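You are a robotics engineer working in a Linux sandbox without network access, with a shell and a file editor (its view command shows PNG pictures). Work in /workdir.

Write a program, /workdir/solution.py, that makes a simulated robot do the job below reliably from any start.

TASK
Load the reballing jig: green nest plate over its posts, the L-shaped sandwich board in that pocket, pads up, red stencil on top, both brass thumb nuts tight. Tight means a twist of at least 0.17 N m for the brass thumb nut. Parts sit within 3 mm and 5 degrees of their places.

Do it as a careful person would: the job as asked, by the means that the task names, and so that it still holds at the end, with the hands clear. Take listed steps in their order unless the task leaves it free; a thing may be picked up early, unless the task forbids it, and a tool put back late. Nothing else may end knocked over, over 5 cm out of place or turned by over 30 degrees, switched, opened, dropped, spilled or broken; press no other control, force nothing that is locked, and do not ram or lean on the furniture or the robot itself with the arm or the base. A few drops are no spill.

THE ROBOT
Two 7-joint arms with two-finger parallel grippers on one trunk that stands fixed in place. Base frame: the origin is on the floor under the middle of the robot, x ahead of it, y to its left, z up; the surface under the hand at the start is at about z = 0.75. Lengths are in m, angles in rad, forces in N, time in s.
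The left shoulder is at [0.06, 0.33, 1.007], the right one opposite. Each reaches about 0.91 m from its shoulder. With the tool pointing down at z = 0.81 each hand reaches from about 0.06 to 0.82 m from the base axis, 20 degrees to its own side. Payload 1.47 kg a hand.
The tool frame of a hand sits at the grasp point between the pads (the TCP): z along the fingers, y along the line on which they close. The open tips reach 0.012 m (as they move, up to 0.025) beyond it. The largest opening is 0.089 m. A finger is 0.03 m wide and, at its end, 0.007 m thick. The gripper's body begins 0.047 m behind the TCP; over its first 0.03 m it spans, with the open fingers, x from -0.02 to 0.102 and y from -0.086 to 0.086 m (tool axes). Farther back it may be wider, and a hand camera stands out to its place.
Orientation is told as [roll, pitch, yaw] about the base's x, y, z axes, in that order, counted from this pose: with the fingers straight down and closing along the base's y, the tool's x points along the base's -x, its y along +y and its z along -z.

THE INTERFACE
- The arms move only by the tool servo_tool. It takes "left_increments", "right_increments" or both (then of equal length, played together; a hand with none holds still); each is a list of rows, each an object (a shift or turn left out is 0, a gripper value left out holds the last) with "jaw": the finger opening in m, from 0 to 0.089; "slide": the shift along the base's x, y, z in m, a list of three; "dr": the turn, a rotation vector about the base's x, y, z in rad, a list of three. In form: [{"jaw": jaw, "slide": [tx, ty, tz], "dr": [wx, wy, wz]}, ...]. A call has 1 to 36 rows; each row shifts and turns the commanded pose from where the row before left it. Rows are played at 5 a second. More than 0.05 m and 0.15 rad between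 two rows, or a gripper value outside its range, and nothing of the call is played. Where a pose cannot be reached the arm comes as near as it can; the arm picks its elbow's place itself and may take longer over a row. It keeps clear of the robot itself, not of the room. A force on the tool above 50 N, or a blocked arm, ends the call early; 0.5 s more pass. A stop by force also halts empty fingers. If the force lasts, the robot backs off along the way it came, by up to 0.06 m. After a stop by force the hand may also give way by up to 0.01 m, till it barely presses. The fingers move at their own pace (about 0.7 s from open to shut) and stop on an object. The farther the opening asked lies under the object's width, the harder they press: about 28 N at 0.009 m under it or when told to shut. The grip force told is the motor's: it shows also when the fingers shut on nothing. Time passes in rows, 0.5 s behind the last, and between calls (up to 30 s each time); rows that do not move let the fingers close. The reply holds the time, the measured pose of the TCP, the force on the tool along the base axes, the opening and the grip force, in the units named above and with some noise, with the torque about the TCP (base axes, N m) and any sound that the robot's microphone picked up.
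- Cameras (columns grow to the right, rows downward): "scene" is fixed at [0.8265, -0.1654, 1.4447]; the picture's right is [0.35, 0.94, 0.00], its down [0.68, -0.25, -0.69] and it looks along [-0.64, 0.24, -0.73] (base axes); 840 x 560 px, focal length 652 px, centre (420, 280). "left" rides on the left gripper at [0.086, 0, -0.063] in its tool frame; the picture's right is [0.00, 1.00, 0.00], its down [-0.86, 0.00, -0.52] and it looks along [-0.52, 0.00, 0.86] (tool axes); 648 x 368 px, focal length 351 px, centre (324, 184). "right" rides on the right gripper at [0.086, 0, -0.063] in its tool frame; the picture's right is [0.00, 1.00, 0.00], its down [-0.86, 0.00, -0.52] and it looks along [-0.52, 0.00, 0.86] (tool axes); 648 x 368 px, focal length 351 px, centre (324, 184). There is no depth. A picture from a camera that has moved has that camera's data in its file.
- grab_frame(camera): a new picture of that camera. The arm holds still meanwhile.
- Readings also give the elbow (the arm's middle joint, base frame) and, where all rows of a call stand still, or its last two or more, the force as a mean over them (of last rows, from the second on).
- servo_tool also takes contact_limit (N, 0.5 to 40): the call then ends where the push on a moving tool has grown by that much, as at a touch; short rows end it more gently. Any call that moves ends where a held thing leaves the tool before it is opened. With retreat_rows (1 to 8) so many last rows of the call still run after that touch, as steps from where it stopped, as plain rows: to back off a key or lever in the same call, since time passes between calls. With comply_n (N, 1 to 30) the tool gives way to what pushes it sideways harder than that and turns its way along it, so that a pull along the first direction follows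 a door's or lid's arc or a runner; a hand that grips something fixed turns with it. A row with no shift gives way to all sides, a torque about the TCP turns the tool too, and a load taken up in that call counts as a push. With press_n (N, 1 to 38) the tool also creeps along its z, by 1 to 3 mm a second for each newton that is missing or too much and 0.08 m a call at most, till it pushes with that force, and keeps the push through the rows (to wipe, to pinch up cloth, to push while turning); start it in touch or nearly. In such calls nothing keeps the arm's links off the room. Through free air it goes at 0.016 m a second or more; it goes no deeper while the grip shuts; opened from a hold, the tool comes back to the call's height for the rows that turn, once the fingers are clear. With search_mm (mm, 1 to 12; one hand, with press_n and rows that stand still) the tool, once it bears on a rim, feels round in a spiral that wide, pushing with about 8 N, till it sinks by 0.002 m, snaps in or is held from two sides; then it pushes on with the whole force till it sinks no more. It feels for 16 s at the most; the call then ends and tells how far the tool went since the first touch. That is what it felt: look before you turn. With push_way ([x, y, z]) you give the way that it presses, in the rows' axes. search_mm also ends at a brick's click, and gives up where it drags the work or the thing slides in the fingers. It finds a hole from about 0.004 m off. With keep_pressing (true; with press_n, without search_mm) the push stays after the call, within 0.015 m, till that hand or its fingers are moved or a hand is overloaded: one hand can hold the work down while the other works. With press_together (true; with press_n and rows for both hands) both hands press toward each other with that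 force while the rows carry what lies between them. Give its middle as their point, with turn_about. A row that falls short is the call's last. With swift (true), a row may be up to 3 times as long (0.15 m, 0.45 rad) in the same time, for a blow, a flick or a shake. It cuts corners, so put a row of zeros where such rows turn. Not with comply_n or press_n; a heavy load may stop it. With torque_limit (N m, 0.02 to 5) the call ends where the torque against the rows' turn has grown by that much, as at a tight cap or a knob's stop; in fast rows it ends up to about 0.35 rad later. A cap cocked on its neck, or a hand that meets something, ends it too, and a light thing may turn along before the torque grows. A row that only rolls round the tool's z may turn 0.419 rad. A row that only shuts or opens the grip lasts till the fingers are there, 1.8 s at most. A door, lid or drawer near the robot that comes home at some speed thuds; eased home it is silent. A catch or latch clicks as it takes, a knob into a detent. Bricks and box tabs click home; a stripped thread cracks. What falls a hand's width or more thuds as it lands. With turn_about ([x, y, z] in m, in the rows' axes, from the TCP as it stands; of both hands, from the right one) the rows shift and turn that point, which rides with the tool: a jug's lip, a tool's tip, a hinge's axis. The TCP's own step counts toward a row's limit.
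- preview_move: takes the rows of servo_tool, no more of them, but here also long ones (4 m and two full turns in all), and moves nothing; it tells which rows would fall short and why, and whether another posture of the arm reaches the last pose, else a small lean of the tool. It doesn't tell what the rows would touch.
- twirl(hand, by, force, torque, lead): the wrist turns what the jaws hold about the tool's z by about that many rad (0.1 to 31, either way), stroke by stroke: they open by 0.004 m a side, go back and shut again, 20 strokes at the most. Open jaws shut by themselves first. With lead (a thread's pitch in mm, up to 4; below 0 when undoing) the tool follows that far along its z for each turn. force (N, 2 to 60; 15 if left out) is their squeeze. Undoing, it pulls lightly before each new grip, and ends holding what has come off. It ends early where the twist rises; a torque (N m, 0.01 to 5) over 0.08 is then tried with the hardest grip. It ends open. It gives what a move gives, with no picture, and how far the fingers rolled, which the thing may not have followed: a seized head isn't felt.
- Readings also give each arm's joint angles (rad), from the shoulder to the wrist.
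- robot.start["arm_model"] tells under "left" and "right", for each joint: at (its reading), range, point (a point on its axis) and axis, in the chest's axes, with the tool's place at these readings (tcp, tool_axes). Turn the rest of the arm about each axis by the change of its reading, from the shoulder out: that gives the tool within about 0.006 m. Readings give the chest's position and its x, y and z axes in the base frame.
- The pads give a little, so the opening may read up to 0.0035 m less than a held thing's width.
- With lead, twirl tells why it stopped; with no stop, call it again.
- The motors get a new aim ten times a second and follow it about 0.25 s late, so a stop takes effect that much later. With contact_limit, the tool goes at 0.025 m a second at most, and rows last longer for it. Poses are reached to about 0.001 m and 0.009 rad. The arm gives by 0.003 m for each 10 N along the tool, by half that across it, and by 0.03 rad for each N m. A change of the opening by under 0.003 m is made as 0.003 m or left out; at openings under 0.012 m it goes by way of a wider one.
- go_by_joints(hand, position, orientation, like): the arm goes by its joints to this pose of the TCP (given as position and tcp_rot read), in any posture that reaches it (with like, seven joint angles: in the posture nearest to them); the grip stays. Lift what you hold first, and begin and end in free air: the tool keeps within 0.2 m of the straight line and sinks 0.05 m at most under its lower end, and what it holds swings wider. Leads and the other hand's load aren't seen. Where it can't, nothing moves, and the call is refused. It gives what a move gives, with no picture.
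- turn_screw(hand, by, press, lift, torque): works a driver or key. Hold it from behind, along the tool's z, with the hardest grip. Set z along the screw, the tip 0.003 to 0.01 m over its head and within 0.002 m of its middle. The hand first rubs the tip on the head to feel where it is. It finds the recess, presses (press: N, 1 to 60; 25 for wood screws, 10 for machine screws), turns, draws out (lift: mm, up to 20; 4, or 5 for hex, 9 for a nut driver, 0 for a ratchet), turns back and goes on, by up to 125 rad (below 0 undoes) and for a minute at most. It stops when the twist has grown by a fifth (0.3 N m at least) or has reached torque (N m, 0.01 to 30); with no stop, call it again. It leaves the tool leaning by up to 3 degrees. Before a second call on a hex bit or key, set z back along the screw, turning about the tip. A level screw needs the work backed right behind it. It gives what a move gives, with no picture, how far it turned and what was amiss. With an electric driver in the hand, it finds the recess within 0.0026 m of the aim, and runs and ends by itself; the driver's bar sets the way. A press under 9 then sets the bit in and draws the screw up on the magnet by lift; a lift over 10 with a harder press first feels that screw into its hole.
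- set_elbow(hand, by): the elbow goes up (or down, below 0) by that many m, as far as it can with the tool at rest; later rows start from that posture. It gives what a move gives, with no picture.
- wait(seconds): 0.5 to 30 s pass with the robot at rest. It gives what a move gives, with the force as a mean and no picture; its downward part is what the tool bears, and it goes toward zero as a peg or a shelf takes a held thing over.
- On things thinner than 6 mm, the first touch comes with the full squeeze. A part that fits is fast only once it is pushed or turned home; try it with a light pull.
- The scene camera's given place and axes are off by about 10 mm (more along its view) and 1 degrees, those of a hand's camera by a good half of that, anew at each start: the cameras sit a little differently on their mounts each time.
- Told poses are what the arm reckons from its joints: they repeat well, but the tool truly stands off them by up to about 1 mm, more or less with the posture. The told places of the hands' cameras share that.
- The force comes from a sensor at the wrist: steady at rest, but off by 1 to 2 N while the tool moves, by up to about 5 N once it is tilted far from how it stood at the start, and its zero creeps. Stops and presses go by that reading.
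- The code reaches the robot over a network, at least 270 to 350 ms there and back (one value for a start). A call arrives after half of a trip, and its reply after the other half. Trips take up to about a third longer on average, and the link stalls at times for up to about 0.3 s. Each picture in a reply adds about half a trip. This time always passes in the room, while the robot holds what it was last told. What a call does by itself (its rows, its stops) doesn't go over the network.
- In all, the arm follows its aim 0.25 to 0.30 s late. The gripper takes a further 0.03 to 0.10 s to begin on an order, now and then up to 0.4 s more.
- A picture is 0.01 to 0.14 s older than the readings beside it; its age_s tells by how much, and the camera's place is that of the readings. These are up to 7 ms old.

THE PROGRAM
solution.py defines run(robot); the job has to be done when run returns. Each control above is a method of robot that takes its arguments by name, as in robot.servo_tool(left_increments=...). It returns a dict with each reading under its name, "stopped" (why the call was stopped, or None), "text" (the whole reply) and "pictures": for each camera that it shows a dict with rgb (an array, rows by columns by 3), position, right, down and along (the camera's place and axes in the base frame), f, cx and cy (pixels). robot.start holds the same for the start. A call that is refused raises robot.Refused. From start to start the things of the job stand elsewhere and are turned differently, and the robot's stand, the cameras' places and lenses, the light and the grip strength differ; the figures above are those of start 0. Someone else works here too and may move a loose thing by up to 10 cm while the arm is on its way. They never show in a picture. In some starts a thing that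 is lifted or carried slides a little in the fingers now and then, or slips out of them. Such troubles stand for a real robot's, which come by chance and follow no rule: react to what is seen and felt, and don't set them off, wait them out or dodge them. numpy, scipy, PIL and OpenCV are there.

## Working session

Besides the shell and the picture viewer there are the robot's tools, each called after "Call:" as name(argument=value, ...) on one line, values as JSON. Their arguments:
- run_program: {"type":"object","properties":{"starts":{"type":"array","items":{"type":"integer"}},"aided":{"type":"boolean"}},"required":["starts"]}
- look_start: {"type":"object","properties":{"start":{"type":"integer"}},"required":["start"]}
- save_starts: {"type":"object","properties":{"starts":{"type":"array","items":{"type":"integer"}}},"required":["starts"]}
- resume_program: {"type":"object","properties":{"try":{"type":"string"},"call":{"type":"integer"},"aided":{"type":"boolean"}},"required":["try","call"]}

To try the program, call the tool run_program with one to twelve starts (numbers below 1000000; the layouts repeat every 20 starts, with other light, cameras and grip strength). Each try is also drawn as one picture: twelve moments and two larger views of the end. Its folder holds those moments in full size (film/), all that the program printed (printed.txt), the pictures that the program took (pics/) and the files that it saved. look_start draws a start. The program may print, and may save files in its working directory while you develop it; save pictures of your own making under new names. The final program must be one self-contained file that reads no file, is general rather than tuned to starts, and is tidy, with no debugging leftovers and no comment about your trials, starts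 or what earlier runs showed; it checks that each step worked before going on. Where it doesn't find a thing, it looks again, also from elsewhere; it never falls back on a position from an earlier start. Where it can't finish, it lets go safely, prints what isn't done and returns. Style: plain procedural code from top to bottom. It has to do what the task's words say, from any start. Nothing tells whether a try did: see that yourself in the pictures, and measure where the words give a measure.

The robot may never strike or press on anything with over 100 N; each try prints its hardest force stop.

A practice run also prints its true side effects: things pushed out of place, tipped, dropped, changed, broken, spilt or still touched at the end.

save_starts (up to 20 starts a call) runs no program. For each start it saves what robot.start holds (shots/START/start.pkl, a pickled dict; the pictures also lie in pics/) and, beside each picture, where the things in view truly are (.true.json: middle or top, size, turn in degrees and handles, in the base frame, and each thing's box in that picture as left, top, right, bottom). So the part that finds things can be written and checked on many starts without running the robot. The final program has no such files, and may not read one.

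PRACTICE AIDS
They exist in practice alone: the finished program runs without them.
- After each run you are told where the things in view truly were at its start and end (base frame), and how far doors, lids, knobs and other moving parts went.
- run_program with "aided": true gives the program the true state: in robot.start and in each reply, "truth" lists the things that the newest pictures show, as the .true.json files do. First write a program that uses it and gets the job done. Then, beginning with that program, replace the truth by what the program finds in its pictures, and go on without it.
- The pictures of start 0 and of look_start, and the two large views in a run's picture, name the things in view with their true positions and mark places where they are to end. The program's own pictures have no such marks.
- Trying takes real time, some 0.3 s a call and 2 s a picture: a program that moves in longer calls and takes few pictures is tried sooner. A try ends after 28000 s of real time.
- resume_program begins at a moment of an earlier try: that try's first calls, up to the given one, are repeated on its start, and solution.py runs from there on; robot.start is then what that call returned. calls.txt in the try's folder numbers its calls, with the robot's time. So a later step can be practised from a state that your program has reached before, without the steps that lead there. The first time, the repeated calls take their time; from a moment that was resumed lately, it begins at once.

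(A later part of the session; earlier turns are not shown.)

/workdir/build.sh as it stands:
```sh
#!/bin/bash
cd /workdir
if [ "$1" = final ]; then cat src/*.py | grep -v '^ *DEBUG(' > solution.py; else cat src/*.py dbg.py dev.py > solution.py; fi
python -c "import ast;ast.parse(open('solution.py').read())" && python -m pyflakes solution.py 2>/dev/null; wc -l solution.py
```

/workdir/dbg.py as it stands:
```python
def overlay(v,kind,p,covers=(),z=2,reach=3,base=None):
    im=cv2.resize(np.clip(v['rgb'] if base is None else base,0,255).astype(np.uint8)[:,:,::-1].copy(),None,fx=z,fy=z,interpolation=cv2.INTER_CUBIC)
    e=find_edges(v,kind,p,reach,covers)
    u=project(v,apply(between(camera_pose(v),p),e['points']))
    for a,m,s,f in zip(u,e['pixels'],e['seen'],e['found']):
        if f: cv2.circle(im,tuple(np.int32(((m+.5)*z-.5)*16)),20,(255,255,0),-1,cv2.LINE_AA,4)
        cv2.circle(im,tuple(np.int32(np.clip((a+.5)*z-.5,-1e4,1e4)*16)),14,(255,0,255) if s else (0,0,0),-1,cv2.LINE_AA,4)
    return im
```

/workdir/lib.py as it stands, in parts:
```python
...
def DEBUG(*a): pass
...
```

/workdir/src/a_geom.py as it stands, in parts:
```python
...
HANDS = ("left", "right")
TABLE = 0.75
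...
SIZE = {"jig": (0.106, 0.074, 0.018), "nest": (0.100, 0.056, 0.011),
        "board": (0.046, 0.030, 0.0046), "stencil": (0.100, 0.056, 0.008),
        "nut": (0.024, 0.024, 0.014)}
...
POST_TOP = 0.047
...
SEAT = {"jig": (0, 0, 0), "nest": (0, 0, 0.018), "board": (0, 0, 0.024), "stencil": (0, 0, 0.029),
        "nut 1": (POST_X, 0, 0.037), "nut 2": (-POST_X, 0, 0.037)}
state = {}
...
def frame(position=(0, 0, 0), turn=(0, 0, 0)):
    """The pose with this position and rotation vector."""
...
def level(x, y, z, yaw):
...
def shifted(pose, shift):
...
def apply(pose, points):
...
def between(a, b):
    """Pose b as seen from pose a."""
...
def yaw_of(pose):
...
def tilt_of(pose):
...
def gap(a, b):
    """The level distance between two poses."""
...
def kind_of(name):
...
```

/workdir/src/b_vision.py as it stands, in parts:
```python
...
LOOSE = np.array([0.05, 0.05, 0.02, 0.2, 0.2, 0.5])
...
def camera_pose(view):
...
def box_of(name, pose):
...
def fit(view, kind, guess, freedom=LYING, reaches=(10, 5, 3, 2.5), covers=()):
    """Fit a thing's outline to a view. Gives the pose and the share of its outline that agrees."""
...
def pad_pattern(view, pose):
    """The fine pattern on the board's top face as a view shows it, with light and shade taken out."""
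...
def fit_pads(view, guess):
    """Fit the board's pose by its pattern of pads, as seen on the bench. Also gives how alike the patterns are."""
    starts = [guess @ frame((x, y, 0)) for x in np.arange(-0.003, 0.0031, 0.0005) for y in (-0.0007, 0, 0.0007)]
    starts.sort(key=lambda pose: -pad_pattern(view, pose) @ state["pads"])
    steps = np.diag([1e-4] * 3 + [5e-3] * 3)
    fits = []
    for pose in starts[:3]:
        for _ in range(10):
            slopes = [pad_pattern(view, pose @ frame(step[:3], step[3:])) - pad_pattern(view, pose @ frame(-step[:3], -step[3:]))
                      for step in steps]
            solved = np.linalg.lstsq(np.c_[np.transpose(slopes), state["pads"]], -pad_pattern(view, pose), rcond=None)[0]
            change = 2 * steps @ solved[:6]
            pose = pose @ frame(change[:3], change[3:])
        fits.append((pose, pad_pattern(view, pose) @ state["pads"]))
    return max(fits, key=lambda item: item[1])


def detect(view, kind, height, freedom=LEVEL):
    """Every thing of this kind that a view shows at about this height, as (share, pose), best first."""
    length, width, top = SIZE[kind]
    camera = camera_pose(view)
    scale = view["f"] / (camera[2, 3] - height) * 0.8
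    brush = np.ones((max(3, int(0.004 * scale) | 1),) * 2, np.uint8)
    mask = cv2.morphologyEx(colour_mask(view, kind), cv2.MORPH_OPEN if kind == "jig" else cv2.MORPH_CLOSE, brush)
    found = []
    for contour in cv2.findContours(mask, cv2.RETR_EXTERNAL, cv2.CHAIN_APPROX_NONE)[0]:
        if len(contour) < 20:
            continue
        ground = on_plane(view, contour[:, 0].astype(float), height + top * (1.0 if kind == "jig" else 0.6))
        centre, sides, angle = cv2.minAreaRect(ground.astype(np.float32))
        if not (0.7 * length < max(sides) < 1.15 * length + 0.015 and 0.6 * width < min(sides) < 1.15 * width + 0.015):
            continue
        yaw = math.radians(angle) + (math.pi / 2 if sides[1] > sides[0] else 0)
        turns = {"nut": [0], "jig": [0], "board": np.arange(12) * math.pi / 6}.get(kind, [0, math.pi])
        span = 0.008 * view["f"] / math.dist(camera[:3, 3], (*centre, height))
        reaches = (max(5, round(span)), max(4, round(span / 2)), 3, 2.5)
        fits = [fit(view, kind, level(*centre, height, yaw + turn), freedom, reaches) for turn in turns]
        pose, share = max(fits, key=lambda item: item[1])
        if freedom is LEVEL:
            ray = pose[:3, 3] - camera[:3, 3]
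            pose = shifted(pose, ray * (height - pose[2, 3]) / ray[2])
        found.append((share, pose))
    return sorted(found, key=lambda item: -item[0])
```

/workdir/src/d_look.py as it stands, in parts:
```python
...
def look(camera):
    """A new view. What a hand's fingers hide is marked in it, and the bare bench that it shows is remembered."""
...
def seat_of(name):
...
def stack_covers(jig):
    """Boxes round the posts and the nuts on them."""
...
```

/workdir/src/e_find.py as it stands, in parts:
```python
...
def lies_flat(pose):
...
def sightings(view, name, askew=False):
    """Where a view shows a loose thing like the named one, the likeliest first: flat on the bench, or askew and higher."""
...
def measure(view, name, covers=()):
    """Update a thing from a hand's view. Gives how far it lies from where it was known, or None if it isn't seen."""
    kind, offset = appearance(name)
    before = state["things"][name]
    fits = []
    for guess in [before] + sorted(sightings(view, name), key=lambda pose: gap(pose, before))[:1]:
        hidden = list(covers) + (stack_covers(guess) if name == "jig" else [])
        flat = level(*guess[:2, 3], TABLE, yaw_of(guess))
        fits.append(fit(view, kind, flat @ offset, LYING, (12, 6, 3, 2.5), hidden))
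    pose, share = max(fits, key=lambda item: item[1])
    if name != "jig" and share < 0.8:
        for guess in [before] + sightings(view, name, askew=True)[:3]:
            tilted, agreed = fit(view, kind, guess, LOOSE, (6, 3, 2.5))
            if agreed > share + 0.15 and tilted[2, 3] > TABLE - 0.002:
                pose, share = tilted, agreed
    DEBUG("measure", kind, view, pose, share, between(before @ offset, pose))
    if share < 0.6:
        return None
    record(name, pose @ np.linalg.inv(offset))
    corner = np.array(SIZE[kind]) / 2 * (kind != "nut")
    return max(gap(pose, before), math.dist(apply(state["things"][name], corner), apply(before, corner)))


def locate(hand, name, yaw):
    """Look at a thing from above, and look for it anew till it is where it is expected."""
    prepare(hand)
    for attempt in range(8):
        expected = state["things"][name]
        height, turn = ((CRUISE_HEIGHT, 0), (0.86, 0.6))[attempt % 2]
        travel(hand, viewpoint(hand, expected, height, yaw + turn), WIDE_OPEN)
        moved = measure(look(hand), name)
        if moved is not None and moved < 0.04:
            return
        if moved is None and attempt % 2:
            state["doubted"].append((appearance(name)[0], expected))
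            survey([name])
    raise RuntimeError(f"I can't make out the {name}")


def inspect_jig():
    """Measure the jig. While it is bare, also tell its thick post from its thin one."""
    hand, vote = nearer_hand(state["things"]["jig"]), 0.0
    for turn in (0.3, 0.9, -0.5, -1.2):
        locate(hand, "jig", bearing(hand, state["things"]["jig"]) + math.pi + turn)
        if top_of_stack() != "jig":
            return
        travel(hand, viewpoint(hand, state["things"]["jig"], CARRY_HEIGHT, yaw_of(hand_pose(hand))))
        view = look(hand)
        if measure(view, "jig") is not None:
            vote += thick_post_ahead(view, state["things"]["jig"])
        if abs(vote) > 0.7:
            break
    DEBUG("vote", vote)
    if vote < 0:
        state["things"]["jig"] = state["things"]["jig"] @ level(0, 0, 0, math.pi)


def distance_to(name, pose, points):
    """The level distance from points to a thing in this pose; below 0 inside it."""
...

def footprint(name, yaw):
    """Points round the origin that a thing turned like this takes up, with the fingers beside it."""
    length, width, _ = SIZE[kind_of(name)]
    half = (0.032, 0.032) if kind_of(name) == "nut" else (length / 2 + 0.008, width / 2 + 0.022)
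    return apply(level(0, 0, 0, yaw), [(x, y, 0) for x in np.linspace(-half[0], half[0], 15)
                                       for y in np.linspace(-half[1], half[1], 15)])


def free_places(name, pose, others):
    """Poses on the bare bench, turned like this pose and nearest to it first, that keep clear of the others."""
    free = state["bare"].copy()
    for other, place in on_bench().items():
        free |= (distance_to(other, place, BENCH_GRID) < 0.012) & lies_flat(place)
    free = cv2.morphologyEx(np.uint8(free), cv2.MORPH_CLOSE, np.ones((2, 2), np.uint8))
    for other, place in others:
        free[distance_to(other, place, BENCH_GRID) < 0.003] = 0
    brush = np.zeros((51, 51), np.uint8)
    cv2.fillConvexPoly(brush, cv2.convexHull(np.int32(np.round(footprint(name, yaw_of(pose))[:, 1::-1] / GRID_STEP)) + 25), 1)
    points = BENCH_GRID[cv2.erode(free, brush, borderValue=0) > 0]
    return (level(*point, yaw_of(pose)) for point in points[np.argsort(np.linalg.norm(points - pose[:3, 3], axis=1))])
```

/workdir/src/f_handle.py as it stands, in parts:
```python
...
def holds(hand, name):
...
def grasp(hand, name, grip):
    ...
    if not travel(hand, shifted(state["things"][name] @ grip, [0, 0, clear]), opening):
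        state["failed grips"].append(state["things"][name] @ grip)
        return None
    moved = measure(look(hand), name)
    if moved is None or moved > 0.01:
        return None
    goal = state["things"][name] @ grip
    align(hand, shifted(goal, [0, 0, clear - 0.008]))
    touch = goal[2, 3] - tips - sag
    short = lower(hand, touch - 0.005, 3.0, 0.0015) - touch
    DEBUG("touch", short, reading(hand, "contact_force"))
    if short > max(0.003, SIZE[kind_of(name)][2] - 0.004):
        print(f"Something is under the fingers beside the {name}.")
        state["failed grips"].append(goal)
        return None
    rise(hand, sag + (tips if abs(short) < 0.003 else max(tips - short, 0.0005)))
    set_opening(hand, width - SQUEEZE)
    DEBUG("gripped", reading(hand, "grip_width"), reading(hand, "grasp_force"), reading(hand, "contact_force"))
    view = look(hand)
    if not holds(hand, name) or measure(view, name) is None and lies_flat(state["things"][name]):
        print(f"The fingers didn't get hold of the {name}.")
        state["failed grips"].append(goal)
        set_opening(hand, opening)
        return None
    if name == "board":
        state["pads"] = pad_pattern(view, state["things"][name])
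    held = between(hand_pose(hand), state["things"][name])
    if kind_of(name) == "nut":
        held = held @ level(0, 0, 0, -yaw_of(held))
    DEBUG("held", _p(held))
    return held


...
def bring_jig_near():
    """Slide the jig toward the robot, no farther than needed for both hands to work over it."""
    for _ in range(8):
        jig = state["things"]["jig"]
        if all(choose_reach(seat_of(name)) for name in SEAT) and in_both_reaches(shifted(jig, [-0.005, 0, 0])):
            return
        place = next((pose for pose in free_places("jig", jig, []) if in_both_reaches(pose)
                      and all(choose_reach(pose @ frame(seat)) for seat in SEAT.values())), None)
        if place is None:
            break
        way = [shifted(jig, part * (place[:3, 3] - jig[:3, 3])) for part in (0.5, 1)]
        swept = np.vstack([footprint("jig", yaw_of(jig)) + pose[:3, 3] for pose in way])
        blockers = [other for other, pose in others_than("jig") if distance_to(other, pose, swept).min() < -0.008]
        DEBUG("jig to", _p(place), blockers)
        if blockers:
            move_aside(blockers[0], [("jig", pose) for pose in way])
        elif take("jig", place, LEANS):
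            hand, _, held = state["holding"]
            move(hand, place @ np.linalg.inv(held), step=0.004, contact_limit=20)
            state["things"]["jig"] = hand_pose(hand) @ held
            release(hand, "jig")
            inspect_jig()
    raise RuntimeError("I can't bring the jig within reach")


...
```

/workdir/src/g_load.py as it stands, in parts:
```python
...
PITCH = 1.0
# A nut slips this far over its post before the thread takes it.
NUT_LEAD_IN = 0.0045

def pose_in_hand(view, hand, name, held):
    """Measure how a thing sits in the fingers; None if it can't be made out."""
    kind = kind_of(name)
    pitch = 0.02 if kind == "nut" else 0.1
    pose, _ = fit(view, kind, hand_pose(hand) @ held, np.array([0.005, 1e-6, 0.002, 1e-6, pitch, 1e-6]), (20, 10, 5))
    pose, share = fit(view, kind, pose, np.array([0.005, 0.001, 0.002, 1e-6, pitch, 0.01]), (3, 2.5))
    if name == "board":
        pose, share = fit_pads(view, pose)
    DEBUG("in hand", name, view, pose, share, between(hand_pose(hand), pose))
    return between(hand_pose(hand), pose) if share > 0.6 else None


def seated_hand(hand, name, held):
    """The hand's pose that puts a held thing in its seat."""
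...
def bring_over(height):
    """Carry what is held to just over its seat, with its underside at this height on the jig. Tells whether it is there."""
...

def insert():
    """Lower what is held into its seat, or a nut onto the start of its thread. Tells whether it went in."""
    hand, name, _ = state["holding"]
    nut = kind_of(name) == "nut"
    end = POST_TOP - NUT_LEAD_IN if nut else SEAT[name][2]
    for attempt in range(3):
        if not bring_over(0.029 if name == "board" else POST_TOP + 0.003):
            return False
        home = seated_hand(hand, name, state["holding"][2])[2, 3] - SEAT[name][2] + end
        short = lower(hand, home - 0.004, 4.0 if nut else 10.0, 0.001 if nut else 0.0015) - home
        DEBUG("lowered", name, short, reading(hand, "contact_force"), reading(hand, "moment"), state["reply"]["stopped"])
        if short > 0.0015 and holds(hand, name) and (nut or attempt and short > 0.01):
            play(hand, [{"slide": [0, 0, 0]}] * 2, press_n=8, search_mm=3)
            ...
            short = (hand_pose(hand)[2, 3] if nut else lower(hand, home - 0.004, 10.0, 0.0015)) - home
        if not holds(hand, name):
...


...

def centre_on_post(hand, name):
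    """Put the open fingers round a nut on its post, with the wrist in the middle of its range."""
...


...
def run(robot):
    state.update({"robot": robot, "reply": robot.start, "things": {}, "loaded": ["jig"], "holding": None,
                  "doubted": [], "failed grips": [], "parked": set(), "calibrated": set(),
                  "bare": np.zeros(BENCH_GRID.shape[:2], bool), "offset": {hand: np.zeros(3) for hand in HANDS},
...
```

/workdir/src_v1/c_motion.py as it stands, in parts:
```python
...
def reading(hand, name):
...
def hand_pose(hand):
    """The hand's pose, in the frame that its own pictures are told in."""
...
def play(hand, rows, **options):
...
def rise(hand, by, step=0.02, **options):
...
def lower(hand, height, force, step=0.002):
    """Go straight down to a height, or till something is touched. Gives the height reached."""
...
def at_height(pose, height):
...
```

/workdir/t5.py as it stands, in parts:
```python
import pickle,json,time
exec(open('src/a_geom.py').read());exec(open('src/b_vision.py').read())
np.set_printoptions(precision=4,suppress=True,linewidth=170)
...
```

```bash
cd /workdir; python - <<'E'
p='src/b_vision.py'; s=open(p).read()
s=s.replace('''    starts = [guess @ frame((x, y, 0)) for x in np.arange(-0.003, 0.0031, 0.0005) for y in (-0.0007, 0, 0.0007)]
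''','''    ray = guess[:3, 3] - camera_pose(view)[:3, 3]
    starts = [shifted(guess, depth * ray) @ frame((x, y, 0)) for depth in (0, -0.03, 0.03, -0.06, 0.06)
              for x in np.arange(-0.003, 0.0031, 0.0005) for y in (-0.0007, 0, 0.0007)]
''').replace("for pose in starts[:3]:","for pose in starts[:4]:")
open(p,'w').write(s)

p='src/e_find.py'; s=open(p).read()
a=s.index('    pose, share = max(fits, key=lambda item: item[1])\n    if name != "jig" and share < 0.8'); b=s.index('    DEBUG("measure"')
s=s[:a]+'''    pose, share = max(fits, key=lambda item: item[1])
    if name == "board" and state["pads"] is not None:
        pose, share = fit_pads(view, pose if lies_flat(before) else before)
    if name != "jig" and share < (0.6 if name == "board" and state["pads"] is None else 0.8):
        for guess in [before] + sightings(view, name, askew=True)[:3]:
            tilted, agreed = fit(view, kind, guess, LOOSE, (6, 3, 2.5))
            if name == "board" and state["pads"] is not None:
                tilted, agreed = fit_pads(view, tilted)
            if agreed > share + 0.1 and tilted[2, 3] > TABLE - 0.002:
                pose, share = tilted, agreed
'''+s[b:]
a=s.index('def footprint'); b=s.index('def free_places')
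s=s[:a]+'''def footprint(name, yaw):
    """Points round the origin that a thing turned like this takes up, with the open fingers beside it."""
    length, width, _ = SIZE[kind_of(name)]
    halves = [(0.03, 0.03)] if kind_of(name) == "nut" else [(length / 2 + 0.006, width / 2 + 0.006), (0.024, width / 2 + 0.017)]
    return apply(level(0, 0, 0, yaw), [(x, y, 0) for a, b in halves for x in np.linspace(-a, a, 15) for y in np.linspace(-b, b, 15)])


'''+s[b:]
open(p,'w').write(s)

p='src/f_handle.py'; s=open(p).read()
s=s.replace('''    moved = measure(look(hand), name)
    if moved is None or moved > 0.01:
        return None
    goal = state["things"][name] @ grip
''','''    view = look(hand)
    moved = measure(view, name)
    if moved is None or moved > 0.01:
        return None
    flat = lies_flat(state["things"][name])
    if name == "board" and flat and state["pads"] is None:
        state["pads"] = pad_pattern(view, state["things"][name])
    goal = state["things"][name] @ grip
''')
s=s.replace('''    touch = goal[2, 3] - tips - sag
''','''    touch = goal[2, 3] - tips - sag + state["tip error"][hand]
''')
s=s.replace('''    rise(hand, sag + (tips if abs(short) < 0.003 else max(tips - short, 0.0005)))
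''','''    if flat and abs(short) < 0.003:
        state["tip error"][hand] += short
        short = 0
    rise(hand, sag + max(tips - short, 0.0005))
''')
s=s.replace('''    view = look(hand)
    if not holds(hand, name) or measure(view, name) is None and lies_flat(state["things"][name]):''','''    if not holds(hand, name) or measure(look(hand), name) is None and flat:''')
s=s.replace('''    if name == "board":
        state["pads"] = pad_pattern(view, state["things"][name])
    held =''','''    held =''')
s=s.replace("distance_to(other, pose, swept).min() < -0.008]","distance_to(other, pose, swept).min() < 0]")
open(p,'w').write(s)

p='src/g_load.py'; s=open(p).read()
s=s.replace('''    if name == "board":
        pose, share = fit_pads(view, pose)
    DEBUG("in hand"''','''    if name == "board":
        pose, share = max((fit_pads(view, guess) for guess in (hand_pose(hand) @ held, pose)), key=lambda item: item[1])
    DEBUG("in hand"''')
s=s.replace("if share > 0.6 else None","if share > (0.8 if name == \"board\" else 0.6) else None")
a=s.index('def insert'); b=s.index('def centre_on_post')
s=s[:a]+'''def nut_height(hand, name, expected):
    """How high a nut's underside stands on its post, in the jig's frame; None if it isn't seen there."""
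    view = look(hand)
    _, low, high = box_of(name, seat_of(name))
    measure(view, "jig", [(seat_of(name), low - 0.002, high + [0.002, 0.002, 0.012])])
    guess = at_height(seat_of(name), TABLE + expected)
    pose, share = fit(view, "nut", guess, np.array([0.0001, 0.0005, 0.01, 1e-6, 1e-6, 1e-6]), (16, 8, 3, 2.5))
    DEBUG("nut height", name, view, pose, share, between(guess, pose))
    return pose[2, 3] - TABLE if share > 0.5 else None


def insert():
    """Lower what is held into its seat, or a nut onto the start of its thread. Tells whether it went in."""
    hand, name, _ = state["holding"]
    nut = kind_of(name) == "nut"
    end, force, step, allowed = (THREAD_START, 4.0, 0.001, 0.0015) if nut else (SEAT[name][2], 10.0, 0.0015, 0.0025)
    for attempt in range(3):
        if not bring_over(0.029 if name == "board" else POST_TOP + 0.003):
            return False
        home = seated_hand(hand, name, state["holding"][2])[2, 3] - SEAT[name][2] + end
        short = lower(hand, home - 0.004, force, step) - home
        DEBUG("lowered", name, short, reading(hand, "contact_force"), reading(hand, "moment"), state["reply"]["stopped"])
        if short > allowed and name != "board" and holds(hand, name):
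            play(hand, [{"slide": [0, 0, 0]}] * 2, press_n=8, search_mm=2 + attempt)
            DEBUG("searched", hand_pose(hand)[2, 3] - home, [line for line in state["reply"]["text"].split("\\n") if "touch" in line or "stopped" in line])
            rise(hand, 0.002)
            short = lower(hand, hand_pose(hand)[2, 3] - 0.005 if nut else home - 0.004, force, step) - home
        if not holds(hand, name):
            return False
        if nut:
            short = (nut_height(hand, name, end) or POST_TOP) - end
        if short < allowed:
            return True
        print(f"The {name} stopped {1000 * short:.0f} mm short.")
    return False


def is_seated(hand, name):
    """Look whether a part lies flat in its seat."""
    if kind_of(name) == "nut":
        return (nut_height(hand, name, SEAT[name][2]) or POST_TOP) < SEAT[name][2] + 0.0018
    view = look(hand)
    seat, covers = seat_of(name), stack_covers(state["things"]["jig"])
    pose, share = fit_pads(view, seat) if name == "board" else fit(view, name, seat, LOOSE, covers=covers)
    off = between(seat, pose)
    DEBUG("seated", name, view, pose, share, off, covers)
    return share > 0.6 and gap(seat, pose) < 0.0045 and abs(off[2, 3]) < 0.0018 and tilt_of(off) < 0.03 and abs(yaw_of(off)) < 0.06


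'''+s[b:]
s=s.replace('''# A nut slips this far over its post before the thread takes it.
NUT_LEAD_IN = 0.0045''','''# A nut slips over its post till its underside is at this height; then the thread takes it.
THREAD_START = 0.0428''')
s=s.replace('''"holding": None,
''','''"holding": None, "pads": None,
                  "tip error": {hand: 0.001 for hand in HANDS},
''')
open(p,'w').write(s)
E
python t15.py | cut -c1-200 | head -12; ./build.sh
```

```text
20 [ 457.4 -173.   750. ] [  0.    -0.   134.64] 0.9803921568627451
  gripped [ 457.7 -172.7  749.8] [ -0.1   -0.   134.63] 0.94 [  8.7   0.2 -26.4] [ -0.75   0.04 179.83]
   182 [414.9   1.5 813.3] [ 0.24  0.43 90.64] 0.96 [  8.6   0.1 -26.5] [ -0.63   0.22 179.85] 0.58 0.0/0.96 0.1/0.95 0.0/0.96 0.0/0.96 0.0/0.96 0.0/0.96 0.0/0.96 0.0/0.96
   186 [414.7  22.9 781.1] [ 0.63 -0.85 91.62] 0.96 [  8.7   0.2 -26.4] [ -0.68   0.21 179.92] 0.55 0.0/0.96 0.0/0.96 0.0/0.96 0.0/0.96 0.0/0.96 0.0/0.96 0.0/0.96 0.0/0.96
   192 [416.1  21.3 778.1] [ 0.04  0.53 90.4 ] 0.96 [  8.6   0.2 -26.5] [ -0.67   0.12 179.9 ] 0.55 0.0/0.96 0.6/0.82 0.0/0.96 0.0/0.96 0.0/0.96 0.0/0.96 0.0/0.96 0.0/0.96
   214 [415.7  23.3 780.2] [ 1.22  0.18 91.43] 0.96 [  8.8   0.  -26.3] [ -0.83   0.29 179.88] 0.56 0.0/0.96 0.0/0.96 0.0/0.96 0.0/0.96 0.0/0.96 1.1/0.79 0.0/0.96 0.0/0.96
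   223 [415.8  24.4 775.3] [ 2.36 -2.45 90.94] 0.97  0.54 0.0/0.97 0.0/0.97 0.0/0.97 0.0/0.97 0.0/0.97 0.0/0.97 0.0/0.97 0.0/0.97
   227 [415.2  24.4 775. ] [ 2.48 -2.3  90.89] 0.92  0.54 0.0/0.92 0.0/0.92 0.0/0.92 0.0/0.92 0.0/0.92 0.0/0.92 0.0/0.92 0.0/0.92
   231 [415.8  24.5 774.9] [ 2.51 -2.29 90.89] 0.93  0.52 0.0/0.93 0.0/0.93 0.0/0.93 0.0/0.93 0.0/0.93 0.0/0.93 0.0/0.93 0.0/0.93
   234 [415.7  24.2 774.9] [ 2.53 -2.3  90.9 ] 0.96  0.54 0.0/0.96 0.0/0.96 0.0/0.96 0.0/0.96 0.0/0.96 0.0/0.96 0.0/0.96 0.0/0.96
   236 [415.8  24.7 775.4] [ 2.62 -2.48 90.88] 0.92  0.53 0.0/0.92 0.0/0.92 0.0/0.92 0.0/0.92 0.0/0.92 0.0/0.92 0.0/0.92 0.0/0.92
25 [584.8 -40.6 750. ] [-0.    0.   46.07] 0.9803921568627451
1221 solution.py
```

```bash
cd /workdir; python - <<'E'
p='src/g_load.py'; s=open(p).read()
s=s.replace('''    return share > 0.6 and gap(seat, pose) < 0.0045 and abs(off[2, 3]) < 0.0018 and tilt_of(off) < 0.03 and abs(yaw_of(off)) < 0.06
''','''    flat = abs(off[2, 3]) < (0.0012 if name == "board" else 0.002) and tilt_of(off) < 0.03
    return share > 0.6 and flat and gap(seat, pose) < 0.005 and abs(yaw_of(off)) < 0.06
''')
open(p,'w').write(s)
E
./build.sh
cat > s.sh <<'E'
#!/bin/bash
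# summary of a run's logs
for d in runs/$(printf %03d $1)_*; do echo "== $d"; grep -v -E '^\[[0-9]+\] (#|survey|touch|gripped|held|twirl)|^camera' $d/printed.txt | cut -c1-${2:-110} | tr '\n' '|' | sed 's/|/ | /g' | fold -w 4000; echo; done
E
chmod +x s.sh
```

```text
1222 solution.py
```

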